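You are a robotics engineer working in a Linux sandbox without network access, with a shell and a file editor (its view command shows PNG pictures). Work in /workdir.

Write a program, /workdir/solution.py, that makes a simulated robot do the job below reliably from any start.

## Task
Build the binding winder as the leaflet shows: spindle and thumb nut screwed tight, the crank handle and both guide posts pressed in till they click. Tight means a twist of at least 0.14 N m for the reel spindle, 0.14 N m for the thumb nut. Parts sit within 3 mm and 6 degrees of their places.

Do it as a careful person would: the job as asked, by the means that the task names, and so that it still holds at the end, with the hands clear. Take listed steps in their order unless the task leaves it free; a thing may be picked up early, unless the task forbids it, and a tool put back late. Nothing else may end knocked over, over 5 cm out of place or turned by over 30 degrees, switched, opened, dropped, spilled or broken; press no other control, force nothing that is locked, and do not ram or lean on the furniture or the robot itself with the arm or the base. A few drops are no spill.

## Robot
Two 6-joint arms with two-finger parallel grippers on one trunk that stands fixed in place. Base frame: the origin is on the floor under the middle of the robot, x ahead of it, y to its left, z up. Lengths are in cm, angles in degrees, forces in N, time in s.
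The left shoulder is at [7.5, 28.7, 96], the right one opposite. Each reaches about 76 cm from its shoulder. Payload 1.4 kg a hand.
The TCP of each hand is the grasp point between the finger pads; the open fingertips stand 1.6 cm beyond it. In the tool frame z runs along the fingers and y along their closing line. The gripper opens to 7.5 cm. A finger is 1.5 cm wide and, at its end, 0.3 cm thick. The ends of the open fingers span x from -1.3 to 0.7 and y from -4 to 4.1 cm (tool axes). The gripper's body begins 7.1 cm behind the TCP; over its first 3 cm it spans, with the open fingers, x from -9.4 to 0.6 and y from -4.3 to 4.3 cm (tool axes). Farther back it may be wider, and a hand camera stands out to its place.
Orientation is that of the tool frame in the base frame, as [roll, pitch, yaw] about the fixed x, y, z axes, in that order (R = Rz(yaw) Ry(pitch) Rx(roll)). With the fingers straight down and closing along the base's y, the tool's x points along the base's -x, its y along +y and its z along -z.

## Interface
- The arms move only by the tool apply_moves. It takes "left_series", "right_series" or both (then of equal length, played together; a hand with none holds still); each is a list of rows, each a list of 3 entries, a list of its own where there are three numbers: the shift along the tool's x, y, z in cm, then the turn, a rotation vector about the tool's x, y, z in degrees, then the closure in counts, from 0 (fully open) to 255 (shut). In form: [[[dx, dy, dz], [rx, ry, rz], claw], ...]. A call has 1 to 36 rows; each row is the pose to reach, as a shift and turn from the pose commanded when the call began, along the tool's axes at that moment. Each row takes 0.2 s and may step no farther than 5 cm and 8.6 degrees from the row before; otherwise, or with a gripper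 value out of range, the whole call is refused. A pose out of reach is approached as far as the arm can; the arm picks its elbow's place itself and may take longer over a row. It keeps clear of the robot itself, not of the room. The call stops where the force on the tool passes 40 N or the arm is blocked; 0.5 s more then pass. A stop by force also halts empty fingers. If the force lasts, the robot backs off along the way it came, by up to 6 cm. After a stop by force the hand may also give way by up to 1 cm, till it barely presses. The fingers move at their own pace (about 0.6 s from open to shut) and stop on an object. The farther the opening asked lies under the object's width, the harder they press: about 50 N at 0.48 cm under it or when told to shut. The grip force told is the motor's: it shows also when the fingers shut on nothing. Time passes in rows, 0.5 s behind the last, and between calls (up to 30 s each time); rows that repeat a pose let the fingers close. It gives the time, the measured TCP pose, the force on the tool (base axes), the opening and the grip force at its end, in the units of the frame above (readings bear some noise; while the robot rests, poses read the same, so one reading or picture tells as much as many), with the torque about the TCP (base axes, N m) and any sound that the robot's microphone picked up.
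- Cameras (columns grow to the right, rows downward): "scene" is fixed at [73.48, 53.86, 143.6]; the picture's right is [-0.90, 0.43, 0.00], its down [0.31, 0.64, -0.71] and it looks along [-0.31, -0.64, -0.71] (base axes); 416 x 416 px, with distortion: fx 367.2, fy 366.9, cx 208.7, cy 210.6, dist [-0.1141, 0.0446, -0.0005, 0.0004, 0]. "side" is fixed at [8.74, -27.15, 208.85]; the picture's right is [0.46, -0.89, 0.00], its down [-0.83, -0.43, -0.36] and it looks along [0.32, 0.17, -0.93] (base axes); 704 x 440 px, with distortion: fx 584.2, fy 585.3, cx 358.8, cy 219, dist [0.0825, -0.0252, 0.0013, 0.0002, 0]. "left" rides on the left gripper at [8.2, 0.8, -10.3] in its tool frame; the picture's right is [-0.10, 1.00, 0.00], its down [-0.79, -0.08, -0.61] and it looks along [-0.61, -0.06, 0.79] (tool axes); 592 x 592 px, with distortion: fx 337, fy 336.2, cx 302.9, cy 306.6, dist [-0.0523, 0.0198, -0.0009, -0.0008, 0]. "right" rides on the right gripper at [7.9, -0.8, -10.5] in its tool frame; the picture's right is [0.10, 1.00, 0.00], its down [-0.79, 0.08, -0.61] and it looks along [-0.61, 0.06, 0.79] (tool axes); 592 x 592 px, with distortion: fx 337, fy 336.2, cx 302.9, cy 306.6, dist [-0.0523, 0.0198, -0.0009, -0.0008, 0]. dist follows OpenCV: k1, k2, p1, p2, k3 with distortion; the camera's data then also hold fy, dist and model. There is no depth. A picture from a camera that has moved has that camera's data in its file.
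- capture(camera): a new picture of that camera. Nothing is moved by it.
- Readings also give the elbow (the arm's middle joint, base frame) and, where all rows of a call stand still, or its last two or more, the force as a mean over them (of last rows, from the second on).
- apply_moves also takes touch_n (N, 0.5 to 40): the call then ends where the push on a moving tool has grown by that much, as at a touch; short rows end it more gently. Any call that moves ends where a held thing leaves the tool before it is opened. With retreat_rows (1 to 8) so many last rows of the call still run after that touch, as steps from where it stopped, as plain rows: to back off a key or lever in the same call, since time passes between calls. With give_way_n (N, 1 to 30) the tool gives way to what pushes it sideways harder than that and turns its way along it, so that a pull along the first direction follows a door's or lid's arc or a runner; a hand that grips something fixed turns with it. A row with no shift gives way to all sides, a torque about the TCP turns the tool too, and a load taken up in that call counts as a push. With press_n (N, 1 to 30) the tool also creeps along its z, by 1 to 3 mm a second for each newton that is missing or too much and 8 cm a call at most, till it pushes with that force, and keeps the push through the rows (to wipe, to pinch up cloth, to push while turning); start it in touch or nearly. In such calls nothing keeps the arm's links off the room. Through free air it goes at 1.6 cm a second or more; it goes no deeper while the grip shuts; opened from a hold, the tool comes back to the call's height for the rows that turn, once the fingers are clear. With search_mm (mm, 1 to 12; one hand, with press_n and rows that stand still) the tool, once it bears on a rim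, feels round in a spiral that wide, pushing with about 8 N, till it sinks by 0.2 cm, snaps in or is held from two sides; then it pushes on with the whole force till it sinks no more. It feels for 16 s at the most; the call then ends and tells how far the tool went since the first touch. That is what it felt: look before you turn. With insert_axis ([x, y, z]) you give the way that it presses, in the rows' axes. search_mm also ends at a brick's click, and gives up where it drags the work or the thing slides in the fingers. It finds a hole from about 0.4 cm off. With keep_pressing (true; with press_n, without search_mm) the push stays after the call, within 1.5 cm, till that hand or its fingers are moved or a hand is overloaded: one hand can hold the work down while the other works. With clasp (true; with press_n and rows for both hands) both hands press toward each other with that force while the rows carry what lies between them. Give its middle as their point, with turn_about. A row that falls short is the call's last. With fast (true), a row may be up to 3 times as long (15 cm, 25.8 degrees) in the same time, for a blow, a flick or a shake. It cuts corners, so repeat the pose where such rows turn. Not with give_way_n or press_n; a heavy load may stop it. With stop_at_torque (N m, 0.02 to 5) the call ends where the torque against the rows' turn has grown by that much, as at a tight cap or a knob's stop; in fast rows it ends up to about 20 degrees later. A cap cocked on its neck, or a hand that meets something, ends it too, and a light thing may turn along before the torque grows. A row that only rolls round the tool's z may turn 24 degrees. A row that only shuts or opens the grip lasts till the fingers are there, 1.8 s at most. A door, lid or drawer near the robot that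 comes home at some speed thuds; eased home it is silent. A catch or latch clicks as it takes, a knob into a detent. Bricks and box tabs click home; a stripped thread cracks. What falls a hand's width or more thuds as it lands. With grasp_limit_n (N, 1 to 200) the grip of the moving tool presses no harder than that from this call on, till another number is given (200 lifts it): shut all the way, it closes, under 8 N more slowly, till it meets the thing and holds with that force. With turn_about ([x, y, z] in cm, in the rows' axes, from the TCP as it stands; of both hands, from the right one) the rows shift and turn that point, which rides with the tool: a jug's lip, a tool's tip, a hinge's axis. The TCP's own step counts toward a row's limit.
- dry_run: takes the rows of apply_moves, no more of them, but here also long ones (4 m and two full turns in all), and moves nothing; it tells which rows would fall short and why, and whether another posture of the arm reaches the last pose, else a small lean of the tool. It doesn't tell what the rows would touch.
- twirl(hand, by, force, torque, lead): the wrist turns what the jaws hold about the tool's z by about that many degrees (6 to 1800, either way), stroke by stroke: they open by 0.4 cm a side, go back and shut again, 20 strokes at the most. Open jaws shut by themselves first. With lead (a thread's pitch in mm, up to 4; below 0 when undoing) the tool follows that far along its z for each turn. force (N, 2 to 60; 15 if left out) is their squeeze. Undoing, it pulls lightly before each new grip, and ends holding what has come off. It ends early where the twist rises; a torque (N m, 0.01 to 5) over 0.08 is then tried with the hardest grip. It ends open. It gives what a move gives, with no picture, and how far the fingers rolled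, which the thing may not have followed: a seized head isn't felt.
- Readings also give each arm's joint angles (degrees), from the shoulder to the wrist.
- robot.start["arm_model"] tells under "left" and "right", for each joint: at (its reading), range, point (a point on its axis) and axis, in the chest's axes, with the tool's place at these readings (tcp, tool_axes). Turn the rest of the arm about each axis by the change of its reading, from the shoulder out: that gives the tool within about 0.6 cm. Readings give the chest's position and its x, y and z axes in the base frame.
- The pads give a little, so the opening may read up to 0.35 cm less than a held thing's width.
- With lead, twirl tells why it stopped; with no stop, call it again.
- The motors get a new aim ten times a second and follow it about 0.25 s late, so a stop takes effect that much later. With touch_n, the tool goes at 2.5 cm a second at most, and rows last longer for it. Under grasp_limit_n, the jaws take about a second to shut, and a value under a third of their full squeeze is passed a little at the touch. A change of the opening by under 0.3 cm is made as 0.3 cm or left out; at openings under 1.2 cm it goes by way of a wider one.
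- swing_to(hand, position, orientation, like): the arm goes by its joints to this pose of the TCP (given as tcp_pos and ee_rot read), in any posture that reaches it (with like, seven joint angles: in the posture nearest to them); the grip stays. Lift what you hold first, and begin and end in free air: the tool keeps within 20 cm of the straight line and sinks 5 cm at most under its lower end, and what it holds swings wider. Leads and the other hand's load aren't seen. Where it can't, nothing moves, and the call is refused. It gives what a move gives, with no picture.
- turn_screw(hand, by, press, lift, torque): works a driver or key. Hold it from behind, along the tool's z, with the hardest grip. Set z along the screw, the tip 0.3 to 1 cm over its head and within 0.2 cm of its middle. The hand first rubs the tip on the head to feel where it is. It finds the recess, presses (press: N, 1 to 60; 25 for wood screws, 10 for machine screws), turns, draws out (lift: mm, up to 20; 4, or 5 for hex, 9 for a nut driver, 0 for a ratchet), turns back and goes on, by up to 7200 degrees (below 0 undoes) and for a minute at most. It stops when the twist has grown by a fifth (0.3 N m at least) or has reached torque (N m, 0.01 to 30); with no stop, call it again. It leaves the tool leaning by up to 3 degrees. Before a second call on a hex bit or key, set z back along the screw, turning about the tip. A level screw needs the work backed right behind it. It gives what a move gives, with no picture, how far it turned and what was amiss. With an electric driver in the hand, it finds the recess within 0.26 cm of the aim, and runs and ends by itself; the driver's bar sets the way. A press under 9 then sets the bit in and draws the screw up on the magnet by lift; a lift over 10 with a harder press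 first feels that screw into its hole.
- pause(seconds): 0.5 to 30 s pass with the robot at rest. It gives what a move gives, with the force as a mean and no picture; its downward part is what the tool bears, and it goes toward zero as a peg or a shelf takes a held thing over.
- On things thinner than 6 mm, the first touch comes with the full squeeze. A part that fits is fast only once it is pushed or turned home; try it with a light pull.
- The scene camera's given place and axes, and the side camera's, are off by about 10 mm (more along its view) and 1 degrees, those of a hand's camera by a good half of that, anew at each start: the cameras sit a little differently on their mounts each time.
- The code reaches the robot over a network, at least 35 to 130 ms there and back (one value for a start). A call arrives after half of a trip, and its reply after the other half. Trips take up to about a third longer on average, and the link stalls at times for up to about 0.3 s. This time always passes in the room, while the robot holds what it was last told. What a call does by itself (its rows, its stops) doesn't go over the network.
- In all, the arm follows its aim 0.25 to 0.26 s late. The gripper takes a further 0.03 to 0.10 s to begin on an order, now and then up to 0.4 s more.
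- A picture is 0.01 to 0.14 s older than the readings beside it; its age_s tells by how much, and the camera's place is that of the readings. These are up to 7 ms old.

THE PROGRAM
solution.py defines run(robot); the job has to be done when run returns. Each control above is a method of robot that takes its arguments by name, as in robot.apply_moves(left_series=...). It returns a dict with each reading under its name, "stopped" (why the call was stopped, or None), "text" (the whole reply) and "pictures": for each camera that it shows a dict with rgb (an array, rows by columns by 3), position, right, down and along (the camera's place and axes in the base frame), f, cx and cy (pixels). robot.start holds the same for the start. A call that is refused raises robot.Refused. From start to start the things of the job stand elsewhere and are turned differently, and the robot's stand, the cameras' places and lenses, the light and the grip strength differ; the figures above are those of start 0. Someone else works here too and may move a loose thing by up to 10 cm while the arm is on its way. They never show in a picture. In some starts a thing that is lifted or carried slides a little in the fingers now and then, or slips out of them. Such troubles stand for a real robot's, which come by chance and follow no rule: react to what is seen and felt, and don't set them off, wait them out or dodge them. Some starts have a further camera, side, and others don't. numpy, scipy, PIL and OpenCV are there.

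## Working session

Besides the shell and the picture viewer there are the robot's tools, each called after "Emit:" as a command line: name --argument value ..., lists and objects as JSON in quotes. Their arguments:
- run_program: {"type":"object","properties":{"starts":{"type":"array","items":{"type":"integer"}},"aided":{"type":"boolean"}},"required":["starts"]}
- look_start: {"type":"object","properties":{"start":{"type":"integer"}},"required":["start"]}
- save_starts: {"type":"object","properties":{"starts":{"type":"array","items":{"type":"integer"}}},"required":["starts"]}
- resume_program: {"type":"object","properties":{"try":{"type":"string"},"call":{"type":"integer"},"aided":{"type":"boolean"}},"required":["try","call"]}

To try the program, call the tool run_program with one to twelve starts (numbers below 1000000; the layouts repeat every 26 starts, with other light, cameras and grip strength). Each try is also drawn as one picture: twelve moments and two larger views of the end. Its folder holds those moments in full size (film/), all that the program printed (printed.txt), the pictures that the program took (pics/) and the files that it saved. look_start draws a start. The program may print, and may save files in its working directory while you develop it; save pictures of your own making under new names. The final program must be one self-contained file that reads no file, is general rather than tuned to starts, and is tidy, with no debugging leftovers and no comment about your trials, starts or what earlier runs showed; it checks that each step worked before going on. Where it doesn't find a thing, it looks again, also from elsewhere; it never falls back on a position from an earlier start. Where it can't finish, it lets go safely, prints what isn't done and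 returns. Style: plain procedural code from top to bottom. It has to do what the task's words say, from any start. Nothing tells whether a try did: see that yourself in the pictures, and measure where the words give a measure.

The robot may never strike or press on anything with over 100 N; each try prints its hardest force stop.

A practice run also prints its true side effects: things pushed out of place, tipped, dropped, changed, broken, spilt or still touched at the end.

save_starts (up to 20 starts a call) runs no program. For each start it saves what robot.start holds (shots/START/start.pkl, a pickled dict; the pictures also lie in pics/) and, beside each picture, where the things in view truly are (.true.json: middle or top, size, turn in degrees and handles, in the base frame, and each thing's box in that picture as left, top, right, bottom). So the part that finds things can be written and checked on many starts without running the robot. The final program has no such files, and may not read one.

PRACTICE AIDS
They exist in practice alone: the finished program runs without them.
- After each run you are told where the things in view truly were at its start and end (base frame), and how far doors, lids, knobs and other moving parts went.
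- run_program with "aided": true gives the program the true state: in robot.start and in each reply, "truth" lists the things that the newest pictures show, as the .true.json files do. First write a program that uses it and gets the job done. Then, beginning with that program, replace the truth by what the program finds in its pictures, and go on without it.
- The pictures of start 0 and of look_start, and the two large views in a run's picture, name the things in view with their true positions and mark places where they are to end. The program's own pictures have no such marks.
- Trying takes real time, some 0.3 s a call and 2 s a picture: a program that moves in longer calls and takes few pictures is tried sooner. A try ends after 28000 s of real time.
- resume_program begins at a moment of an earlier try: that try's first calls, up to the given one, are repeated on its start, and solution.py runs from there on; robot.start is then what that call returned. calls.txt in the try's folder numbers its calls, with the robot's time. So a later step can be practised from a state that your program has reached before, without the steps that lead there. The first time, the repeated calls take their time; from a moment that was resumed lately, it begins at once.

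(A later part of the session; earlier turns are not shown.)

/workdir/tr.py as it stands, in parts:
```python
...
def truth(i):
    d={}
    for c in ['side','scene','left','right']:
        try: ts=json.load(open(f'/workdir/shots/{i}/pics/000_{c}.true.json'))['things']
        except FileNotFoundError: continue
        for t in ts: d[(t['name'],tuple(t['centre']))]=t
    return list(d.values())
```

```bash
cd /workdir && cat src/i_act.py src/j_screw.py src/k_fit_on.py x_dbg.py x_e.py lg.py t4.py tr.py; ls runs
```

```text
# ---------------------------------------------------------------- looking, picking and placing

def sight_is_free(hand, eye, points, *names):
    other = world.arm[OTHER[hand]]
    return ~blocked(points, eye, hand_bodies(tool(OTHER[hand]), other.gap) + bodies_except(*names), .1)


def look_at(hand, points, names, azimuth, pitch=20, distance=17):
    """Takes the hand's camera to where it sees these points well, and looks."""
    points = np.reshape(points, (-1, 3))
    found = viewpoints(hand, points.mean(0), distance, azimuth, pitch)
    found = sorted(found, key=lambda f: f[0] + 25 * (1 - sight_is_free(hand, f[2], points, *names).mean()))
    for _, q, _ in found[:8]:
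        if route(hand, q) is not None:
            travel(hand, q, 7.5)
            return [look(hand)]
    return []


def above(hand, T, gap, least=2.5):
    """The pose over T from which the hand can travel, as far as the arm reaches."""
    arm, ground = world.arm[hand], relief()
    poses = pose(np.arange(0, 16, .5)[:, None] * way_off(T)) @ T
    q, room = joints_for(hand, poses)
    free = clearance(ground, arm_skin(hand, q, gap)).min(-1) > 1.45
    k = np.nonzero(np.r_[room[1:] < .2, True] | (free & (np.arange(len(q)) * .5 >= least)))[0][0]
    return poses[k]


def rise(hand, least=2.5):
    glide(hand, above(hand, tool(hand), world.arm[hand].gap, least), 1.0)


def seated_grip(name, grip, hold):
    """A part's pose in the tool frame, once the closing fingers have centred it."""
    point, axis = carry(grip, hold.height * UP), grip[:3, 2]
    level = unit(axis * [1, 0, 1])
    return shifted(turned(grip, point, np.degrees(np.cross(axis, level))), (0, -point[1], 0))


def pick(name, plan, force):
    hand, arm, opening = plan.hand, world.arm[plan.hand], opening_for(plan.hold)
    travel(hand, joints_for(hand, above(hand, world.things[name] @ plan.pick, opening))[0], opening)
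    view = look(hand)
    T, share, _ = fit_pose(name, world.things[name], [view], [.3, .3, .5, .08, .08, .03])
    note("pick", name, share, gap_between(T, world.things[name]), view=view)
    grasp = T @ plan.pick
    glide(hand, shifted(grasp, .25 * way_off(grasp)), .5)
    note("over", gap_between(tool(hand), grasp))
    n = home_in(hand, grasp, carry(grasp, PAD), .15, height_tolerance=.1)
    note("at", n, gap_between(tool(hand), grasp))
    set_fingers(hand, 0, force, 7)
    note("shut", arm.gap, world.reply[hand + "_grasp_force"], gap_between(tool(hand), grasp))
    arm.held, arm.hold, arm.grip = name, plan.hold, seated_grip(name, inv(tool(hand)) @ T, plan.hold)
    rise(hand)
    view = look(hand)
    G, share, _ = fit_pose(name, arm.grip, [view], [.5, 2, .5, .15, .1, .15], hand, about=plan.hold.height)
    note("held", share, gap_between(G, arm.grip), arm.gap, view=view)
    arm.grip = G


def release(hand):
    arm = world.arm[hand]
    world.things[arm.held] = place_of(arm.held)
    arm.held = None
    set_fingers(hand, opening_for(arm.hold), 200)


def sight_held(hand, views):
    arm = world.arm[hand]
    G, share, cov = fit_pose(arm.held, arm.grip, views, [1, 3, 1, .3, .15, .3], hand, about=arm.hold.height)
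    note("sight", share, gap_between(G, arm.grip), np.sqrt(np.diag(cov)), view=views)
    arm.grip = G


def tool_for(hand, goal, near):
    """The tool pose that has the held part at goal, turned about the part's axis to be like the pose near."""
    T = goal @ inv(world.arm[hand].grip)
    M = goal[:3, :3].T @ near[:3, :3] @ T[:3, :3].T @ goal[:3, :3]
    return turned(T, goal[:3, 3], goal[:3, 2] * np.degrees(np.arctan2(M[1, 0] - M[0, 1], M[0, 0] + M[1, 1])))


# ---------------------------------------------------------------- screwing

def around(T, axis, angles):
    """The pose T turned about the upright line through a point."""
    return pose(axis, spin(2, angles)) @ pose(-np.asarray(axis)) @ T


def arc_room(hand, T, axis, gap, name):
    """How far the tool can turn from T about that line, clockwise and back."""
    angles = np.arange(-250, 251, 5.0)
    poses = around(T, axis, angles)
    free = np.isfinite(pose_costs(hand, poses, gap, relief(name), 1))
    q = joints_for(hand, poses)[0]
    free &= apart(hand, arm_skin(hand, q, gap)) > 2.5
    free[1:] &= np.abs(np.diff(q, axis=0)).max(1) < 25
    return 5.0 * np.argmin(np.r_[free[49::-1], False]), 5.0 * np.argmin(np.r_[free[51:], False])


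def turn_about(hand, T, axis, by, push=0.0, speed=2.5, **options):
    """Turns the tool, which is near T, about that line while it pushes down."""
    poses = around(T, axis, np.linspace(0, by, int(abs(by) / 4) + 2))
    path = paced(hand, joint_path(hand, poses), speed)
    return drive(hand, path, push=-push * UP if push else None, **options)


def plan_strokes(name):
    """The hand, the hold and the first tool pose of the longest easy clockwise stroke, and its angle."""
    T, holds = world.things[name], holds_on(name)
    table = hold_costs(holds, [(T, 1, 0)], relief(name))[:, :, 0, ::-1]
    best = (0, None)
    for h, i, a in zip(*np.nonzero(np.isfinite(table))):
        costs = np.roll(table[h, i], -a)[:20]
        steps = np.arange(len(costs))
        worth = (10 * steps / (1 + steps / 25) - 8 * np.maximum.accumulate(costs) + 100)[1:]
        if worth.max() > best[0]:
            best = (worth.max(), SimpleNamespace(hand=HANDS[h], hold=holds[i], tool=T @ holds[i].poses[-1 - a], by=10.0 * (1 + worth.argmax())))
    if best[1] is None:
        raise Trouble("no hand can turn the " + name)
    return best[1]


# ---------------------------------------------------------------- fitting a held part onto its place

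def height_over(hand, seat):
    return place_of(world.arm[hand].held)[2, 3] - seat[2, 3]


def lower(hand, seat, height, near, speed=.4, push=0.0):
    """Takes the held part along the seat's axis to a height over the seat."""
    start = tool_for(hand, shifted(seat, height_over(hand, seat) * UP), near)
    poses = line(start, tool_for(hand, shifted(seat, height * UP), near))
    return drive(hand, paced(hand, joint_path(hand, poses), speed), push=-push * UP)


def stir(hand, seat, height, near, radius, push, turn=5):
    """Circles the held part about the seat's axis, turning it to and fro while it bears down lightly."""
    phase = np.linspace(0, 4 * np.pi, 31)
    reach = radius * np.minimum(1, np.minimum(phase, phase[::-1]) / np.pi)
    poses = around(tool_for(hand, shifted(seat, height * UP), near), seat[:3, 3], turn * np.sin(.5 * phase))
    poses = pose(np.column_stack([reach * np.cos(phase), reach * np.sin(phase), 0 * phase])) @ poses
    return drive(hand, joint_path(hand, poses), push=-push * UP)


def bear_down(hand, point, forces, **options):
    """Pushes straight down at a point of the tool, with one force per row, without moving it."""
    arm = world.arm[hand]
    q, arm.lead = arm.q, np.zeros(6)
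    return send(hand, q + lag_terms(hand, q, arm.lead) @ arm.lag - np.outer(forces, push_terms(hand, q, point)[:, 2]), arm.opening, **options)


import pickle, time, copy
np.set_printoptions(precision=2, suppress=True, linewidth=170)
LOG, CALLS = [], []
QUIET = False


def strip(v):
    v = copy.copy(v)
    v.smooth = None
    return v


def note(*a, view=None):
    text = ' '.join(('%.2f' % x if isinstance(x, float) else str(x)) for x in a)
    if not QUIET:
        print(len(CALLS) + world.call0, text)
    views = [] if view is None else view if isinstance(view, list) else [view]
    LOG.append(dict(text=text, call=len(CALLS) + world.call0, views=[strip(v) for v in views], things={n: place_of(n) for n in world.things},
                    arm={h: copy.copy(a) for h, a in world.arm.items()}, truth=getattr(world, 'truth', None)))


class Logged:
    def __init__(s, robot):
        s.robot, s.start, s.Refused = robot, robot.start, robot.Refused

    def __getattr__(s, name):
        def call(**kw):
            r = getattr(s.robot, name)(**kw)
            if 'truth' in r:
                world.truth = r['truth']
            CALLS.append(dict(name=name, kw=kw, reply={k: v for k, v in r.items() if k != 'pictures'}, aim={h: a.aim for h, a in world.arm.items()}))
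            return r
        return call


def checkpoint(name):
    d = {k: v for k, v in vars(world).items() if k not in ('robot', 'views')}
    d['call0'] = len(CALLS) + world.call0
    pickle.dump(d, open('cp_%s.pkl' % name, 'wb'))
    print('cp', name, d['call0'], end='; ') if name[0] != 's' or name[1] > '9' else None


def restore(robot, path):
    vars(world).update(pickle.load(open('/workdir/runs/' + path + '.pkl', 'rb')))
    world.robot = Logged(robot)
    world.views = []


def finish():
    pickle.dump(dict(log=LOG, calls=CALLS, arm=world.arm, mat=world.mat, things=world.things, views=[strip(v) for v in getattr(world, 'views', [])]), open('log.pkl', 'wb'))


def true_of(part):
    return [(t['centre'], t['yaw'], t['tilt']) for t in world.truth if part in t['name']]


def begin(robot):
    world.call0 = 0
    wake(Logged(robot))
    world.things, world.unseen = {}, 12.2
    world.mat = find_mat([make_view(p) for p in robot.start["pictures"].values()])
    world.views = []
    for hand in HANDS:
        park(hand)
    for hand in HANDS:
        world.views += survey(hand)
        park(hand)
    for n in ('base', 'block', 'post1', 'post2', 'teal', 'cream', 'roll', 'spacer', 'nut', 'spindle', 'crank'):
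        if not find_in(n, world.views):
            print(n, 'NOT FOUND')
    world.unseen = 0


def goals(n):
    B = world.things['base']; S = B @ pose(STUD)
    seat = {'spindle': 0, 'spacer': 1.95, 'teal': 2.85, 'roll': 3.2, 'cream': 8.2, 'nut': 10.7}
    if n == 'crank': return [(world.things['cream'] @ pose(SOCKET - [0, 0, .75]), 3, 0)]
    if n.startswith('post'): return [(B @ pose(POST_HOLES[int(n[-1]) - 1] - [0, 0, 1.2]), 3, 0)]
    if n in ('spindle', 'nut'): return [(S @ pose((0, 0, seat[n])), 3, 0)]
    return [(S @ pose((0, 0, seat[n] + d)), 12.8 - seat[n] - d, .6 * d) for d in (0, 1, 2, 3, 4.5)]


def fetch(n, force=40):
    for k in range(4):
        p = plan_move(n, goals(n))
        note('plan', n, p.hand, p.hold.pitch, p.hold.height, p.final, p.cost)
        pick(n, p, force)
        if p.final:
            return p
        T = tool_for(p.hand, p.goal, p.tool)
        travel(p.hand, joints_for(p.hand, above(p.hand, T, world.arm[p.hand].gap))[0])
        glide(p.hand, shifted(T, .05 * UP), .4)
        release(p.hand)
        rise(p.hand)
        vs = look_at(p.hand, middle_of(n, world.things[n]), [n], heading(T[:3, 3] - shoulder(p.hand)))
        T, share = settle_fit(n, world.things[n], vs)
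        note('relay', share, gap_between(T, world.things[n]), view=vs)
        world.things[n] = T


def hover(p, n, high):
    hand = p.hand
    seat = goals(n)[0][0]
    T = tool_for(hand, shifted(seat, high * UP), p.tool)
    travel(hand, joints_for(hand, shifted(T, 1.5 * UP))[0])
    glide(hand, T, .4)
    P = place_of(n)
    points = carry(P, [(0, 0, 0), (0, 0, -1), (0, 0, p.hold.height)])
    az = heading(-T[:3, 0] * np.cos(np.radians(p.hold.pitch)) + T[:3, 2] * np.sin(np.radians(p.hold.pitch)))
    vs = look_at(OTHER[hand], points, [n, 'spindle', 'base'], az + 85 * SIDE[hand], 35)
    vs.append(look(hand))
    sight_held(hand, vs)
    B, share, _ = fit_pose('base', world.things['base'], vs, [.05, .05, .3, .1, .1, .03])
    note('base', share, gap_between(B, world.things['base']), [v.located for v in vs], view=vs)
    return vs


def off(hand, seat):
    P = place_of(world.arm[hand].held)
    return np.r_[np.degrees(P[:2, 2]), P[:3, 3] - seat[:3, 3]]


def run(robot):
    try:
        main(robot)
    finally:
        finish()
NM = dict(spacer='spacer', teal='teal', roll='roll', cream='cream', nut='nut', crank='crank', post1='guide post', post2='guide post', spindle='spindle', base='winder base')


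def tr(n):
    return [(t['centre'], t['yaw'], t['tilt']) for t in world.truth if NM[n] in t['name']][:1 + n.startswith('post')]


def watch(p, n, seat):
    hand = p.hand
    T = tool(hand)
    P = place_of(n)
    points = carry(P, [(0, 0, 0), (0, 0, -1), (0, 0, p.hold.height)])
    az = heading(-T[:3, 0] * np.cos(np.radians(p.hold.pitch)) + T[:3, 2] * np.sin(np.radians(p.hold.pitch)))
    vs = [look(hand)]
    vs += look_at(OTHER[hand], points, [n, 'spindle', 'base'], az + 85 * SIDE[hand], 35)
    sight_held(hand, vs)
    return vs


def extra():
    return [(a, b) for a, b in world.reply.items() if not a.startswith(('left_', 'right_', 'chest', 'left j', 'right j', 'stop')) and a not in ('text', 'clock', 'truth', 'pictures')]


def main(robot):
    restore(robot, '017_start11/cp_cream_done')
    h = 'left'; arm = world.arm[h]
    P = carry(world.things['base'], (-10, 2, BASE_TOP))
    T = pose(P, tool_axes(heading(P - shoulder(h)), 55)) @ pose((-.3, 0, -1.55))
    travel(h, joints_for(h, shifted(T, 3 * UP))[0], 0)
    for mode, seqs in ((dict(fast=True), [[2, 4, 6, 8], [9, 10], [11, 12], [13, 14], [15, 16]]), ({}, [[2, 4, 6, 8], [12], [16]]), ({}, [[2, 4, 6, 8], [12, 16, 20, 16, 12, 8]]),
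                       ({}, [[2, 4, 6, 8], [12, 13, 13, 13, 13, 13, 13, 13, 13, 13, 8]]), (dict(fast=True), [[2, 4, 6, 8], [12, 16, 20, 16, 12, 8]]), (dict(stop_at_torque=5), [[2, 4, 6, 8], [10, 12, 14]]), (dict(touch_n=39), [[2, 4, 6, 8], [10, 12, 14]])):
        glide(h, shifted(T, -.15 * UP), .4)
        out = []
        for f in seqs:
            t = world.reply['clock']
            ok = bear_down(h, P, f, **mode)
            out.append('%d:%.0f(%.1fs)' % (max(f), world.reply[h + '_force'][2], world.reply['clock'] - t))
            if not ok:
                break
        note(mode, *out, world.stopped[:60], gap_between(tool(h), T))
        rest(h)
        glide(h, shifted(T, 2 * UP), 1)
from dbg import *
import glob,sys
def rd(run):
    d=sorted(glob.glob(f'/workdir/runs/{run}*'))[-1]; L=pickle.load(open(d+'/log.pkl','rb')); c.world.mat=L['mat']; c.world.unseen=0; c.world.arm=L['arm']; c.world.things=L['things']
    for e in L['log']:
        for v in e['views']: v.smooth=cv2.GaussianBlur(v.rgb.astype(np.float32),(0,0),1.0)
    for v in L['views']: v.smooth=cv2.GaussianBlur(v.rgb.astype(np.float32),(0,0),1.0)
    return L
def at(e):
    c.world.arm=e['arm']; c.world.things=e['things']
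def drawn(v,names,scale=1.5,centre=None,half=None,size=600):
    if centre is None: m=np.array([296,296.]); r=296; size=int(592*scale)
    else: m=c.project(v,centre); r=half*v.K[0,0]/c.norm(centre-v.T[:3,3])
    s=size/2/r; M=np.array([[-s,0,size/2+s*m[0]],[0,-s,size/2+s*m[1]]]); o=cv2.warpAffine(v.rgb,M,(size,size),flags=cv2.INTER_CUBIC)
    for n in names:
        T=c.world.things[n]
        for h,a in c.world.arm.items():
            if a.held==n: T=v.hands[h][0]@a.grip
        for p in c.visible_edges(v,n,T)[1]: cv2.circle(o,tuple(np.rint((M@[*p,1])*16).astype(int).tolist()),14,(0,255,0),-1,cv2.LINE_AA,4)
    return o
def sheet(run,keys,cols=4,half=None,size=440,draw=True,out='v/a.png'):
    L=rd(run); ims=[]
    for e in L['log']:
        if any(k in e['text'] for k in keys):
            at(e)
            for v in e['views']:
                held=[a.held for a in c.world.arm.values() if a.held]; w=e['text'].split()
                n=held[0] if held else next((x for x in w if x in c.world.things),None)
                ctr=None if half is None else (c.world.things[n][:3,3]+[0,0,.5] if n else v.T[:3,3]+13*v.T[:3,2])
                o=drawn(v,list(c.world.things) if draw else [],size/592,ctr,half,size); cv2.putText(o,f"{e['call']} {e['text'][:24]}",(4,14),0,.5,(255,255,0),1); ims.append(o)
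    mont(ims,cols,out)
if __name__=='__main__':
    sheet(sys.argv[1],sys.argv[2].split(','),int(sys.argv[3]),float(sys.argv[4]) or None,int(sys.argv[5]),len(sys.argv)<7)
from sv import *
import sys,time
def goals(n):
    B=c.world.things['base']; S=B@c.pose(c.STUD)
    seat={'spindle':0,'spacer':1.8,'teal':2.7,'roll':3.03,'cream':7.95,'nut':10.7}
    if n=='crank': return [(S@c.pose((4.3,0,9.2)),3,0)]
    if n.startswith('post'): return [(B@c.pose(c.POST_HOLES[int(n[-1])-1]-[0,0,1.2]),3,0)]
    if n in('spindle','nut'): return [(S@c.pose((0,0,seat[n])),3,0)]
    return [(S@c.pose((0,0,seat[n]+d)),12.8-seat[n]-d,.6*d) for d in(0,1,2,3,4.5)]
def show(n):
    for k in range(4):
        t=time.time()
        try: p=c.plan_move(n,goals(n))
        except c.Trouble as e: print('   ',n,'FAIL'); break
        T=c.world.things[n]@p.pick
        print('   ',n,p.hand,'pitch',p.hold.pitch,'h %.1f'%p.hold.height,'lean %.0f'%np.degrees(np.arcsin(T[2,1])),'cost %.1f'%p.cost,'final drop %.1f'%(p.goal[2,3]-goals(n)[0][0][2,3]) if p.final else ('relay',p.goal[:3,3],round(c.tilt(p.goal))),'%.1fs'%(time.time()-t))
        if p.final: break
        c.world.things[n]=p.goal
    c.world.things[n]=goals(n)[0][0]
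if __name__=='__main__':
  for run in sys.argv[1:]:
    L,th=get(run); c.world.things={}
    for n in('base','block','post1','post2','teal','cream','roll','spacer','nut','spindle','crank'):
        if not c.find_in(n,L['views']): print(n,'NOT FOUND')
    for n in('spindle','spacer','teal','roll','cream','nut','crank','post1','post2'): show(n)
import json,glob
def truth(i):
    d={}
    for c in ['side','scene','left','right']:
        try: ts=json.load(open(f'/workdir/shots/{i}/pics/000_{c}.true.json'))['things']
        except FileNotFoundError: continue
        for t in ts: d[(t['name'],tuple(t['centre']))]=t
    return list(d.values())
003_start10
004_start4
005_start4
006_start4
007_start4
008_start11
008_start19
008_start4
009_start0
009_start9
010_start4
011_start4
012_start11
013_start11
014_start11
015_start11
016_start11
017_start11
018_start11
019_start11
020_start11
021_start11
022_start11
023_start11
024_start11
```

View /workdir/start0/pics/000_side.png

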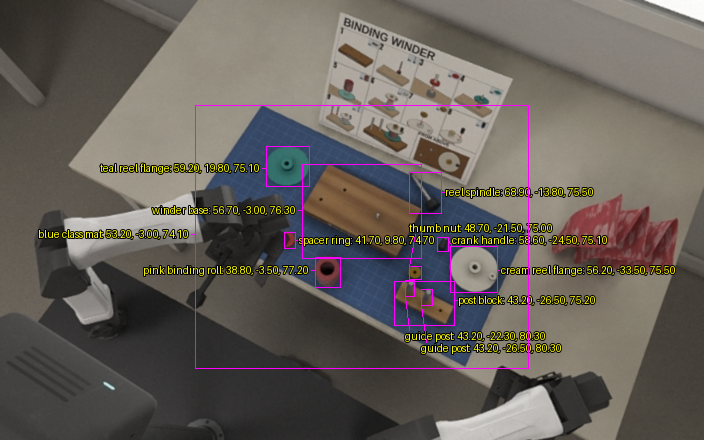

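```bash
cd /workdir && cat sv.py dbg.py mont.py t7.py; python3 -c "
from tr import truth
for i in (0,9,2):
    print(i)
    for t in truth(i): print('  ',{k:v for k,v in t.items() if k not in('box',)})
" | cut -c1-260; ls runs/021_start11 | head -30; ls runs/021_start11/film
```

```text
from dbg import *
import glob,re,os
def get(run):
    d=glob.glob(f'/workdir/runs/{run}*')[0]; st=int(d.split('start')[-1]); L=pickle.load(open(d+'/log.pkl','rb'))
    c.world.arm=L['arm']; c.world.mat=L['mat']; c.world.unseen=0
    for v in L['views']: v.smooth=cv2.GaussianBlur(v.rgb.astype(np.float32),(0,0),1.0)
    t=truth(st%26); b=[x for x in t if 'block' in x['name']][0]['centre']; m=np.array(b[:2])+[10,23.5]
    th={k:c.shifted(T,[*(L['mat']-m),0]) for k,T in things_from(t).items()}
    th['base']=c.pose([*(L['mat']+[3.5,0]),74.3],c.spin(2,-90))
    return L,th
from replay import *
import cv2,json
from tr import truth
NM={'winder base':'base','post block':'block','reel spindle':'spindle','spacer ring':'spacer','teal reel flange':'teal','pink binding roll':'roll','cream reel flange':'cream','thumb nut':'nut','crank handle':'crank','guide post':'post'}
def things_from(tr):
    out={};k=0
    for t in tr:
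        if t['name'] not in NM: continue
        n=NM[t['name']]
        if n=='post': k+=1; n+=str(k)
        R=c.spin(2,t['yaw'])@c.spin(1,t['tilt']); out[n]=c.pose(t['centre'],R)@c.pose((0,0,-t['size'][2]/2))
    return out
def crop(v,name,T,size=300,draw=True,margin=1.25):
    px=c.project(v,c.carry(T,c.form_of(name).skin)); m=(px.min(0)+px.max(0))/2; r=max((px.max(0)-px.min(0)).max()/2*margin,18); s=size/2/r
    M=np.array([[-s,0,size/2+s*m[0]],[0,-s,size/2+s*m[1]]]) if getattr(v,'hand',None) else np.array([[s,0,size/2-s*m[0]],[0,s,size/2-s*m[1]]])
    o=cv2.warpAffine(v.rgb,M,(size,size),flags=cv2.INTER_CUBIC)
    if draw:
        for p in c.visible_edges(v,name,T)[1]:
            cv2.circle(o,tuple(np.rint((M@[*p,1])*16).astype(int).tolist()),14,(0,255,0),-1,cv2.LINE_AA,4)
    return o
def near_views(V,name,T,n=4,maxd=30):
    o=[]
    for v in V:
        if not v.located: continue
        d=c.norm(v.T[:3,3]-T[:3,3]); k=len(c.visible_edges(v,name,T)[0]); a=len(c.outline(c.form_of(name),c.carry(c.inv(T),v.T[:3,3]),max(d/v.K[0,0]*4,.5 if c.form_of(name).box else 0))[0])
        if d<maxd and k>.55*a: o.append((d,v))
    return [v for d,v in sorted(o,key=lambda x:x[0])[:n]]
import cv2,numpy as np,pickle
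def load(run,n='log.pkl'):
    import glob
    return pickle.load(open(glob.glob(f'/workdir/runs/{run}*')[0]+'/'+n,'rb'))
def mont(ims,cols,out='v/a.png',scale=1):
    ims=[cv2.resize(i,None,fx=scale,fy=scale,interpolation=cv2.INTER_CUBIC if scale>1 else cv2.INTER_AREA) if scale!=1 else i for i in ims]
    H=max(i.shape[0] for i in ims);W=max(i.shape[1] for i in ims)
    rows=-(-len(ims)//cols); o=np.zeros((rows*H,cols*W,3),np.uint8)
    for k,i in enumerate(ims): o[k//cols*H:k//cols*H+i.shape[0],k%cols*W:k%cols*W+i.shape[1]]=i
    cv2.imwrite('/workdir/'+out,o[:,:,::-1])
def up(i): return np.ascontiguousarray(i[::-1,::-1])
from lg import *
import time
L=rd('021'); W=c.world
h='right'; a=W.arm[h]
t=time.time(); p=c.plan_move('crank',[(W.things['cream']@c.pose(c.SOCKET-[0,0,.75]),3,0)]); print(time.time()-t)
G=c.above(h,W.things['crank']@p.pick,c.opening_for(p.hold)); q=c.joints_for(h,G)[0]; g=c.relief()
print(a.q,q,a.gap,G[:3,3],W.things['crank'][:3,3],W.arm['left'].q)
for gap in (7.5,3.3): print(c.clearance(g,c.arm_skin(h,np.array([a.q,q]),gap)).min(-1))
st=pickle.load(open('shots/0/start.pkl','rb'))
print([(j['range']) for j in st['arm_model']['right']['joints']] if 'joints' in st['arm_model']['right'] else st['arm_model']['right'])
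t=time.time(); c.relief(); print('relief',time.time()-t)
t=time.time(); P=c.arm_skin(h,np.tile(q,(100,1))); print(P.shape,time.time()-t); c.clearance(g,P); print(time.time()-t); c.apart(h,P); print(time.time()-t)
0
   {'name': 'spacer ring', 'centre': [41.7, 9.8, 74.7], 'size': [4.0, 4.0, 0.9], 'yaw': 157.0, 'tilt': 0, 'foot_top_z': [74.3, 75.2]}
   {'name': 'teal reel flange', 'centre': [59.2, 19.8, 75.1], 'size': [11.2, 11.2, 1.6], 'yaw': 157.0, 'tilt': 0, 'foot_top_z': [74.3, 75.9]}
   {'name': 'pink binding roll', 'centre': [38.8, -3.5, 77.2], 'size': [5.6, 5.6, 5.8], 'yaw': -11.0, 'tilt': 0, 'foot_top_z': [74.3, 80.1]}
   {'name': 'cream reel flange', 'centre': [56.2, -33.5, 75.5], 'size': [11.2, 11.2, 2.4], 'yaw': -90.0, 'tilt': 0, 'foot_top_z': [74.3, 76.7]}
   {'name': 'reel spindle', 'centre': [68.9, -13.8, 75.5], 'size': [3.6, 3.6, 12.0], 'yaw': 94.0, 'tilt': 98, 'foot_top_z': [72.8, 78.2]}
   {'name': 'thumb nut', 'centre': [48.7, -21.5, 75.0], 'size': [3.0, 3.0, 1.5], 'yaw': -66.0, 'tilt': 0, 'foot_top_z': [74.3, 75.8]}
   {'name': 'crank handle', 'centre': [58.6, -24.5, 75.1], 'size': [1.9, 1.9, 3.7], 'yaw': -58.0, 'tilt': 84, 'foot_top_z': [73.8, 76.5]}
   {'name': 'guide post', 'centre': [43.2, -22.3, 80.3], 'size': [1.4, 1.4, 10.9], 'yaw': -90.0, 'tilt': 0, 'foot_top_z': [74.9, 85.8]}
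   {'name': 'guide post', 'centre': [43.2, -26.5, 80.3], 'size': [1.4, 1.4, 10.9], 'yaw': -90.0, 'tilt': 0, 'foot_top_z': [74.9, 85.8]}
   {'name': 'post block', 'centre': [43.2, -26.5, 75.2], 'size': [13.0, 4.5, 1.8], 'yaw': -90.0, 'tilt': 0, 'foot_top_z': [74.3, 76.1]}
   {'name': 'blue class mat', 'centre': [53.2, -3.0, 74.1], 'size': [76.0, 37.0, 0.3], 'yaw': -90.0, 'tilt': 0, 'foot_top_z': [74.0, 74.3]}
   {'name': 'winder base', 'centre': [56.7, -3.0, 76.3], 'size': [26.0, 13.6, 4.1], 'yaw': -90.0, 'tilt': 0, 'foot_top_z': [74.3, 78.4]}
9
   {'name': 'spacer ring', 'centre': [49.2, 17.5, 74.7], 'size': [4.0, 4.0, 0.9], 'yaw': -103.0, 'tilt': 0, 'foot_top_z': [74.3, 75.2]}
   {'name': 'teal reel flange', 'centre': [72.8, 35.2, 75.1], 'size': [11.2, 11.2, 1.6], 'yaw': -74.0, 'tilt': 0, 'foot_top_z': [74.3, 75.9]}
   {'name': 'pink binding roll', 'centre': [49.2, 33.0, 77.2], 'size': [5.6, 5.6, 5.8], 'yaw': 117.0, 'tilt': 0, 'foot_top_z': [74.3, 80.1]}
   {'name': 'cream reel flange', 'centre': [67.1, -22.1, 75.5], 'size': [11.2, 11.2, 2.4], 'yaw': -156.0, 'tilt': 0, 'foot_top_z': [74.3, 76.7]}
   {'name': 'reel spindle', 'centre': [49.2, 10.4, 75.5], 'size': [3.6, 3.6, 12.0], 'yaw': 166.0, 'tilt': 98, 'foot_top_z': [72.8, 78.2]}
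   {'name': 'thumb nut', 'centre': [47.1, -12.7, 75.0], 'size': [3.0, 3.0, 1.5], 'yaw': -160.0, 'tilt': 0, 'foot_top_z': [74.3, 75.8]}
   {'name': 'crank handle', 'centre': [47.1, -20.7, 75.2], 'size': [1.9, 1.9, 3.7], 'yaw': 21.0, 'tilt': 84, 'foot_top_z': [73.7, 76.7]}
   {'name': 'guide post', 'centre': [53.2, -12.3, 80.3], 'size': [1.4, 1.4, 10.9], 'yaw': -90.0, 'tilt': 0, 'foot_top_z': [74.9, 85.8]}
   {'name': 'guide post', 'centre': [53.2, -16.5, 80.3], 'size': [1.4, 1.4, 10.9], 'yaw': -90.0, 'tilt': 0, 'foot_top_z': [74.9, 85.8]}
   {'name': 'blue class mat', 'centre': [63.2, 7.0, 74.1], 'size': [76.0, 37.0, 0.3], 'yaw': -90.0, 'tilt': 0, 'foot_top_z': [74.0, 74.3]}
   {'name': 'post block', 'centre': [53.2, -16.5, 75.2], 'size': [13.0, 4.5, 1.8], 'yaw': -90.0, 'tilt': 0, 'foot_top_z': [74.3, 76.1]}
   {'name': 'winder base', 'centre': [66.7, 7.0, 76.3], 'size': [26.0, 13.6, 4.1], 'yaw': -90.0, 'tilt': 0, 'foot_top_z': [74.3, 78.4]}
2
   {'name': 'spacer ring', 'centre': [43.2, 27.2, 74.7], 'size': [4.0, 4.0, 0.9], 'yaw': -109.0, 'tilt': 0, 'foot_top_z': [74.3, 75.2]}
   {'name': 'teal reel flange', 'centre': [60.7, 32.2, 75.1], 'size': [11.2, 11.2, 1.6], 'yaw': 62.0, 'tilt': 0, 'foot_top_z': [74.3, 75.9]}
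   {'name': 'pink binding roll', 'centre': [44.5, 4.2, 77.2], 'size': [5.6, 5.6, 5.8], 'yaw': 160.0, 'tilt': 0, 'foot_top_z': [74.3, 80.1]}
   {'name': 'cream reel flange', 'centre': [63.8, -23.9, 75.5], 'size': [11.2, 11.2, 2.4], 'yaw': -110.0, 'tilt': 0, 'foot_top_z': [74.3, 76.7]}
   {'name': 'reel spindle', 'centre': [42.0, -18.5, 75.5], 'size': [3.6, 3.6, 12.0], 'yaw': -65.0, 'tilt': 98, 'foot_top_z': [72.8, 78.2]}
   {'name': 'thumb nut', 'centre': [72.0, -10.6, 75.0], 'size': [3.0, 3.0, 1.5], 'yaw': -109.0, 'tilt': 0, 'foot_top_z': [74.3, 75.8]}
   {'name': 'crank handle', 'centre': [47.8, -25.8, 75.1], 'size': [1.9, 1.9, 3.7], 'yaw': 162.0, 'tilt': 84, 'foot_top_z': [73.8, 76.5]}
   {'name': 'guide post', 'centre': [48.2, -12.3, 80.3], 'size': [1.4, 1.4, 10.9], 'yaw': -90.0, 'tilt': 0, 'foot_top_z': [74.9, 85.8]}
   {'name': 'guide post', 'centre': [48.2, -16.5, 80.3], 'size': [1.4, 1.4, 10.9], 'yaw': -90.0, 'tilt': 0, 'foot_top_z': [74.9, 85.8]}
   {'name': 'post block', 'centre': [48.2, -16.5, 75.2], 'size': [13.0, 4.5, 1.8], 'yaw': -90.0, 'tilt': 0, 'foot_top_z': [74.3, 76.1]}
   {'name': 'blue class mat', 'centre': [58.2, 7.0, 74.1], 'size': [76.0, 37.0, 0.3], 'yaw': -90.0, 'tilt': 0, 'foot_top_z': [74.0, 74.3]}
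   {'name': 'winder base', 'centre': [61.7, 7.0, 76.3], 'size': [26.0, 13.6, 4.1], 'yaw': -90.0, 'tilt': 0, 'foot_top_z': [74.3, 78.4]}
calls.txt
cp_post1_done.pkl
cp_post1_in.pkl
cp_post1_near.pkl
cp_post2_done.pkl
cp_post2_in.pkl
cp_post2_near.pkl
film
film.png
log.pkl
pics
printed.txt
solution.py
00_1334s.png
01_1334s.png
02_1410s.png
03_1410s.png
04_1410s.png
05_1485s.png
06_1485s.png
07_1568s.png
08_1568s.png
09_1568s.png
10_1588s.png
11_1588s.png
```

```bash
cd /workdir && for r in 015 017 018 021; do echo "=== $r"; sed -n '/^def run(robot)/,$p' runs/${r}_start11/solution.py | sed -n '7,$p' | grep -v '^$' | awk '/^def tr\(|^NM/{skip=1} /^def (watch|extra|main|stroke|[a-su-z])/{skip=0} !skip' | cut -c1-220; done; tail -25 runs/021_start11/printed.txt | cut -c1-200
```

```text
=== 015
def main(robot):
    restore(robot, '014_start11/cp_s11')
    p = world.plan; h = p.hand; arm = world.arm[h]
    seat = goals('spindle')[0][0]; A = seat[:3, 3]
    gap = opening_for(p.hold)
    T = around(p.tool, A, -70)
    turn_about(h, p.tool, A, -70)
    for f in (20, 30, 40, 200):
        n = home_in(h, T, carry(T, PAD), .1, height_tolerance=.2)
        set_fingers(h, 0, f, 7)
        out = []
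        for k in range(4):
            turn_about(h, around(T, A, -10 * k), A, -10, 0, 1)
            out.append('%.2f/%.2f/%d/%d' % (twist(h, A), world.reply[h + '_ft_torque'][2], tr('spindle')[0][1], tr('winder base')[0][1]) + world.heard)
        note(f, arm.gap, world.reply[h + '_grasp_force'], *out)
        set_fingers(h, gap, 200)
        note(tr('spindle'), tr('winder base'))
        turn_about(h, around(T, A, -40), A, 40, 0, 3.5)
    checkpoint('shaft')
    hold = [x for x in holds_on('spindle') if x.width > 3 and x.pitch == 10][0]
    T = shifted(T, (hold.height + .5 - p.hold.height) * UP)
    set_fingers(h, 5.2, 200)
    glide(h, T, .5)
    for f in (10, 20, 40, 200):
        n = home_in(h, T, carry(T, PAD), .1, height_tolerance=.2)
        set_fingers(h, 0, f, 7)
        out = []
        for k in range(4):
            turn_about(h, around(T, A, -5 * k), A, -5, 0, 1)
            out.append('%.2f/%.2f/%d/%d' % (twist(h, A), world.reply[h + '_ft_torque'][2], tr('spindle')[0][1], tr('winder base')[0][1]) + world.heard)
        note(f, arm.gap, world.reply[h + '_grasp_force'], *out)
        set_fingers(h, 5.2, 200)
        note(tr('spindle'), tr('winder base'))
        turn_about(h, around(T, A, -20), A, 20, 0, 3.5)
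=== 017
def watch(p, n, seat):
    hand = p.hand
    T = tool(hand)
    P = place_of(n)
    points = carry(P, [(0, 0, 0), (0, 0, -1), (0, 0, p.hold.height)])
    az = heading(-T[:3, 0] * np.cos(np.radians(p.hold.pitch)) + T[:3, 2] * np.sin(np.radians(p.hold.pitch)))
    vs = [look(hand)]
    vs += look_at(OTHER[hand], points, [n, 'spindle', 'base'], az + 85 * SIDE[hand], 35)
    sight_held(hand, vs)
    return vs
def main(robot):
    restore(robot, '015_start11/cp_shaft')
    rise('right', 7)
    vs = look_at('left', carry(world.things['base'], STUD), ['base', 'spindle'], -40, 20, 25)
    world.things['base'] = settle_fit('base', world.things['base'], vs)[0]
    world.things['spindle'] = goals('spindle')[0][0]
    park('right'); park('left')
    for n, mouth, top in (('spacer', 8.9, 10.15), ('teal', 8.0, 9.25), ('roll', 1.25, 8.92), ('cream', 2.75, 4.0)):
        p = fetch(n); h = p.hand; world.plan = p
        seat = goals(n)[0][0]
        T = tool_for(h, shifted(seat, top * UP), p.tool)
        travel(h, joints_for(h, shifted(T, 2 * UP))[0])
        glide(h, shifted(T, .8 * UP), .4)
        watch(p, n, seat)
        k = home_in(h, T, seat[:3, 3] + top * UP, .06, .4)
        note('home', k, off(h, seat), tr(n))
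        checkpoint(n + '_near')
        lower(h, seat, mouth - .6, T, .25)
        v = look(OTHER[h])
        note('low', off(h, seat), world.reply[h + '_force'], tr(n), view=v)
        for r in (.1, .2, .3, .4):
            if height_over(h, seat) < mouth - .35:
                break
            stir(h, seat, mouth - .1, T, r, 2)
            note('stir', r, off(h, seat), world.reply[h + '_force'], tr(n))
        lower(h, seat, p.goal[2, 3] - seat[2, 3] + .1, T, .5)
        note('end', p.goal[2, 3] - seat[2, 3], off(h, seat), world.reply[h + '_force'], tr(n), view=look(OTHER[h]))
        release(h)
        note('released', tr(n), tr('base'), world.heard)
        world.things[n] = seat
        rise(h); park(OTHER[h]); park(h)
        checkpoint(n + '_done')
=== 018
def watch(p, n, seat):
    hand = p.hand
    T = tool(hand)
    P = place_of(n)
    points = carry(P, [(0, 0, 0), (0, 0, -1), (0, 0, p.hold.height)])
    az = heading(-T[:3, 0] * np.cos(np.radians(p.hold.pitch)) + T[:3, 2] * np.sin(np.radians(p.hold.pitch)))
    vs = [look(hand)]
    vs += look_at(OTHER[hand], points, [n, 'spindle', 'base'], az + 85 * SIDE[hand], 35)
    sight_held(hand, vs)
    return vs
def extra():
    return [(a, b) for a, b in world.reply.items() if not a.startswith(('left_', 'right_', 'chest', 'left j', 'right j', 'stop')) and a not in ('text', 'clock', 'truth', 'pictures')]
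def main(robot):
    restore(robot, '017_start11/cp_cream_done')
    for n, z in (('spacer', 1.95), ('teal', 2.85), ('roll', 3.2), ('cream', 8.2)):
        world.things[n] = goals(n)[0][0]
    world.things['cream'] = world.things['cream'] @ pose(R=spin(2, 24))
    n, top = 'nut', 1.25
    p = fetch(n); h = p.hand; world.plan = p; arm = world.arm[h]
    seat = goals(n)[0][0]; A = seat[:3, 3]
    T = tool_for(h, shifted(seat, top * UP), p.tool)
    travel(h, joints_for(h, shifted(T, 2 * UP))[0])
    glide(h, shifted(T, .8 * UP), .4)
    watch(p, n, seat)
    k = home_in(h, T, seat[:3, 3] + top * UP, .05, .35)
    note('home', k, off(h, seat), tr(n))
    checkpoint(n + '_near')
    lower(h, seat, top - .4, T, .2)
    v = look(OTHER[h])
    note('low', off(h, seat), world.reply[h + '_force'], tr(n), view=v)
    for r in (.1, .2):
        stir(h, seat, top - .4, T, r, 2)
        note('stir', r, off(h, seat), world.reply[h + '_force'], tr(n), view=look(OTHER[h]))
    z = height_over(h, seat)
    release(h)
    note('released', tr(n), tr('base'), world.heard, view=look(OTHER[h]))
    world.things[n] = shifted(seat, z * UP)
    rise(h); park(OTHER[h])
    p = plan_strokes(n); h = p.hand; arm = world.arm[h]; world.plan = p
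    gap = opening_for(p.hold)
    note('plan', h, p.hold.pitch, p.hold.height, p.by)
    travel(h, joints_for(h, above(h, p.tool, gap))[0], gap)
    look(h)
    glide(h, p.tool, .6)
    checkpoint('ready')
    T = p.tool
    for k in range(22):
        home_in(h, T, carry(T, PAD), .2, height_tolerance=.12)
        set_fingers(h, 0, 25, 7)
        g = arm.gap, world.reply[h + '_grasp_force']
        ok = turn_about(h, T, A, -p.by, 1, 1.8, stop_at_torque=.15)
        a = wrap(heading(tool(h)[:3, 1]) - heading(T[:3, 1]) + p.by / 2) - p.by / 2
        note(k, g, a, world.reply[h + '_ft_torque'][2], tr(n), tr('cream')[0][1], tr('base')[0][1], extra())
        set_fingers(h, gap, 200)
        T = shifted(T, a / 360 * .1 * UP)
        turn_about(h, around(T, A, a), A, -a, 0, 3.5)
        checkpoint('s%d' % k)
        if not ok and a > -10:
            break
=== 021
def watch(p, n, seat):
    hand = p.hand
    T = tool(hand)
    P = place_of(n)
    points = carry(P, [(0, 0, 0), (0, 0, -1), (0, 0, p.hold.height)])
    az = heading(-T[:3, 0] * np.cos(np.radians(p.hold.pitch)) + T[:3, 2] * np.sin(np.radians(p.hold.pitch)))
    vs = [look(hand)]
    vs += look_at(OTHER[hand], points, [n, 'spindle', 'base'], az + 85 * SIDE[hand], 35)
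    sight_held(hand, vs)
    return vs
def extra():
    return [(a, b) for a, b in world.reply.items() if not a.startswith(('left_', 'right_', 'chest', 'left j', 'right j', 'stop')) and a not in ('text', 'clock', 'truth', 'pictures')]
def main(robot):
    restore(robot, '018_start11/cp_s16')
    world.things['nut'] = goals('nut')[0][0]
    rise('right')
    vs = look_at('right', carry(world.things['cream'], SOCKET), ['cream'], 30, 10, 16)
    world.things['cream'] = settle_fit('cream', world.things['cream'], vs)[0]
    note('cream', heading(world.things['cream'][:3, 0]), view=vs)
    for n, top in (('post1', 1.2), ('post2', 1.2), ('crank', .75)):
        p = fetch(n, 200); h = p.hand; world.plan = p; arm = world.arm[h]
        seat = goals(n)[0][0]; A = seat[:3, 3]
        T = tool_for(h, shifted(seat, top * UP), p.tool)
        travel(h, joints_for(h, shifted(T, 2 * UP))[0])
        glide(h, shifted(T, .8 * UP), .4)
        watch(p, n, seat)
        k = home_in(h, T, seat[:3, 3] + top * UP, .05, .35)
        note('home', k, off(h, seat), tr(n), view=look(OTHER[h]))
        checkpoint(n + '_near')
        lower(h, seat, top - .3, T, .2)
        note('low', off(h, seat), world.reply[h + '_force'], tr(n), view=look(OTHER[h]))
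        for r in (.1, .2):
            stir(h, seat, top - .3, T, r, 1.5)
            note('stir', r, off(h, seat), world.reply[h + '_force'], tr(n), extra())
        checkpoint(n + '_in')
        last = 2
        for f in (5, 8, 11, 14, 17, 20, 24):
            ok = bear_down(h, A, np.linspace(last, f, 5)); last = f
            note(f, off(h, seat), world.reply[h + '_force'], tr(n), extra())
            if not ok or extra():
                break
        if ok:
            bear_down(h, A, np.linspace(last, 0, 5))
        release(h)
        note('released', tr(n), tr('base'), tr('cream'), world.heard, view=look(OTHER[h]))
        world.things[n] = seat
        rise(h); park(OTHER[h]); park(h)
        checkpoint(n + '_done')
497 over [-0.4   1.37  0.07 -0.17 -0.28 -0.13]
506 at 9 [-0.06  1.25  2.13  0.12 -0.2  -0.04]
507 shut 1.71 58.70 [-0.06  1.21  1.98  0.13 -0.21 -0.05]
509 held 0.57 [ 0.    0.52  0.13 -0.04 -0.03  0.05] 1.71
517 relay 0.31 [-0.34 -0.18  5.69  0.04 -0.1  -0.01]
517 plan crank right 85.00 2.40 True 3.28
Traceback (most recent call last):
  File "solution.py", line 1515, in run
    main(robot)
    ~~~~^^^^^^^
  File "solution.py", line 1549, in main
    p = fetch(n, 200); h = p.hand; world.plan = p; arm = world.arm[h]
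  File "solution.py", line 1477, in fetch
    pick(n, p, force)
    ~~~~^^^^^^^^^^^^^
  File "solution.py", line 1281, in pick
    travel(hand, joints_for(hand, above(hand, world.things[name] @ plan.pick, opening))[0], opening)
    ~~~~~~^^^^^^^^^^^^^^^^^^^^^^^^^^^^^^^^^^^^^^^^^^^^^^^^^^^^^^^^^^^^^^^^^^^^^^^^^^^^^^^^^^^^^^^^^^
  File "solution.py", line 920, in travel
    raise Trouble("no free way for the " + hand + " arm")
<run_path>.Trouble: no free way for the right arm
```

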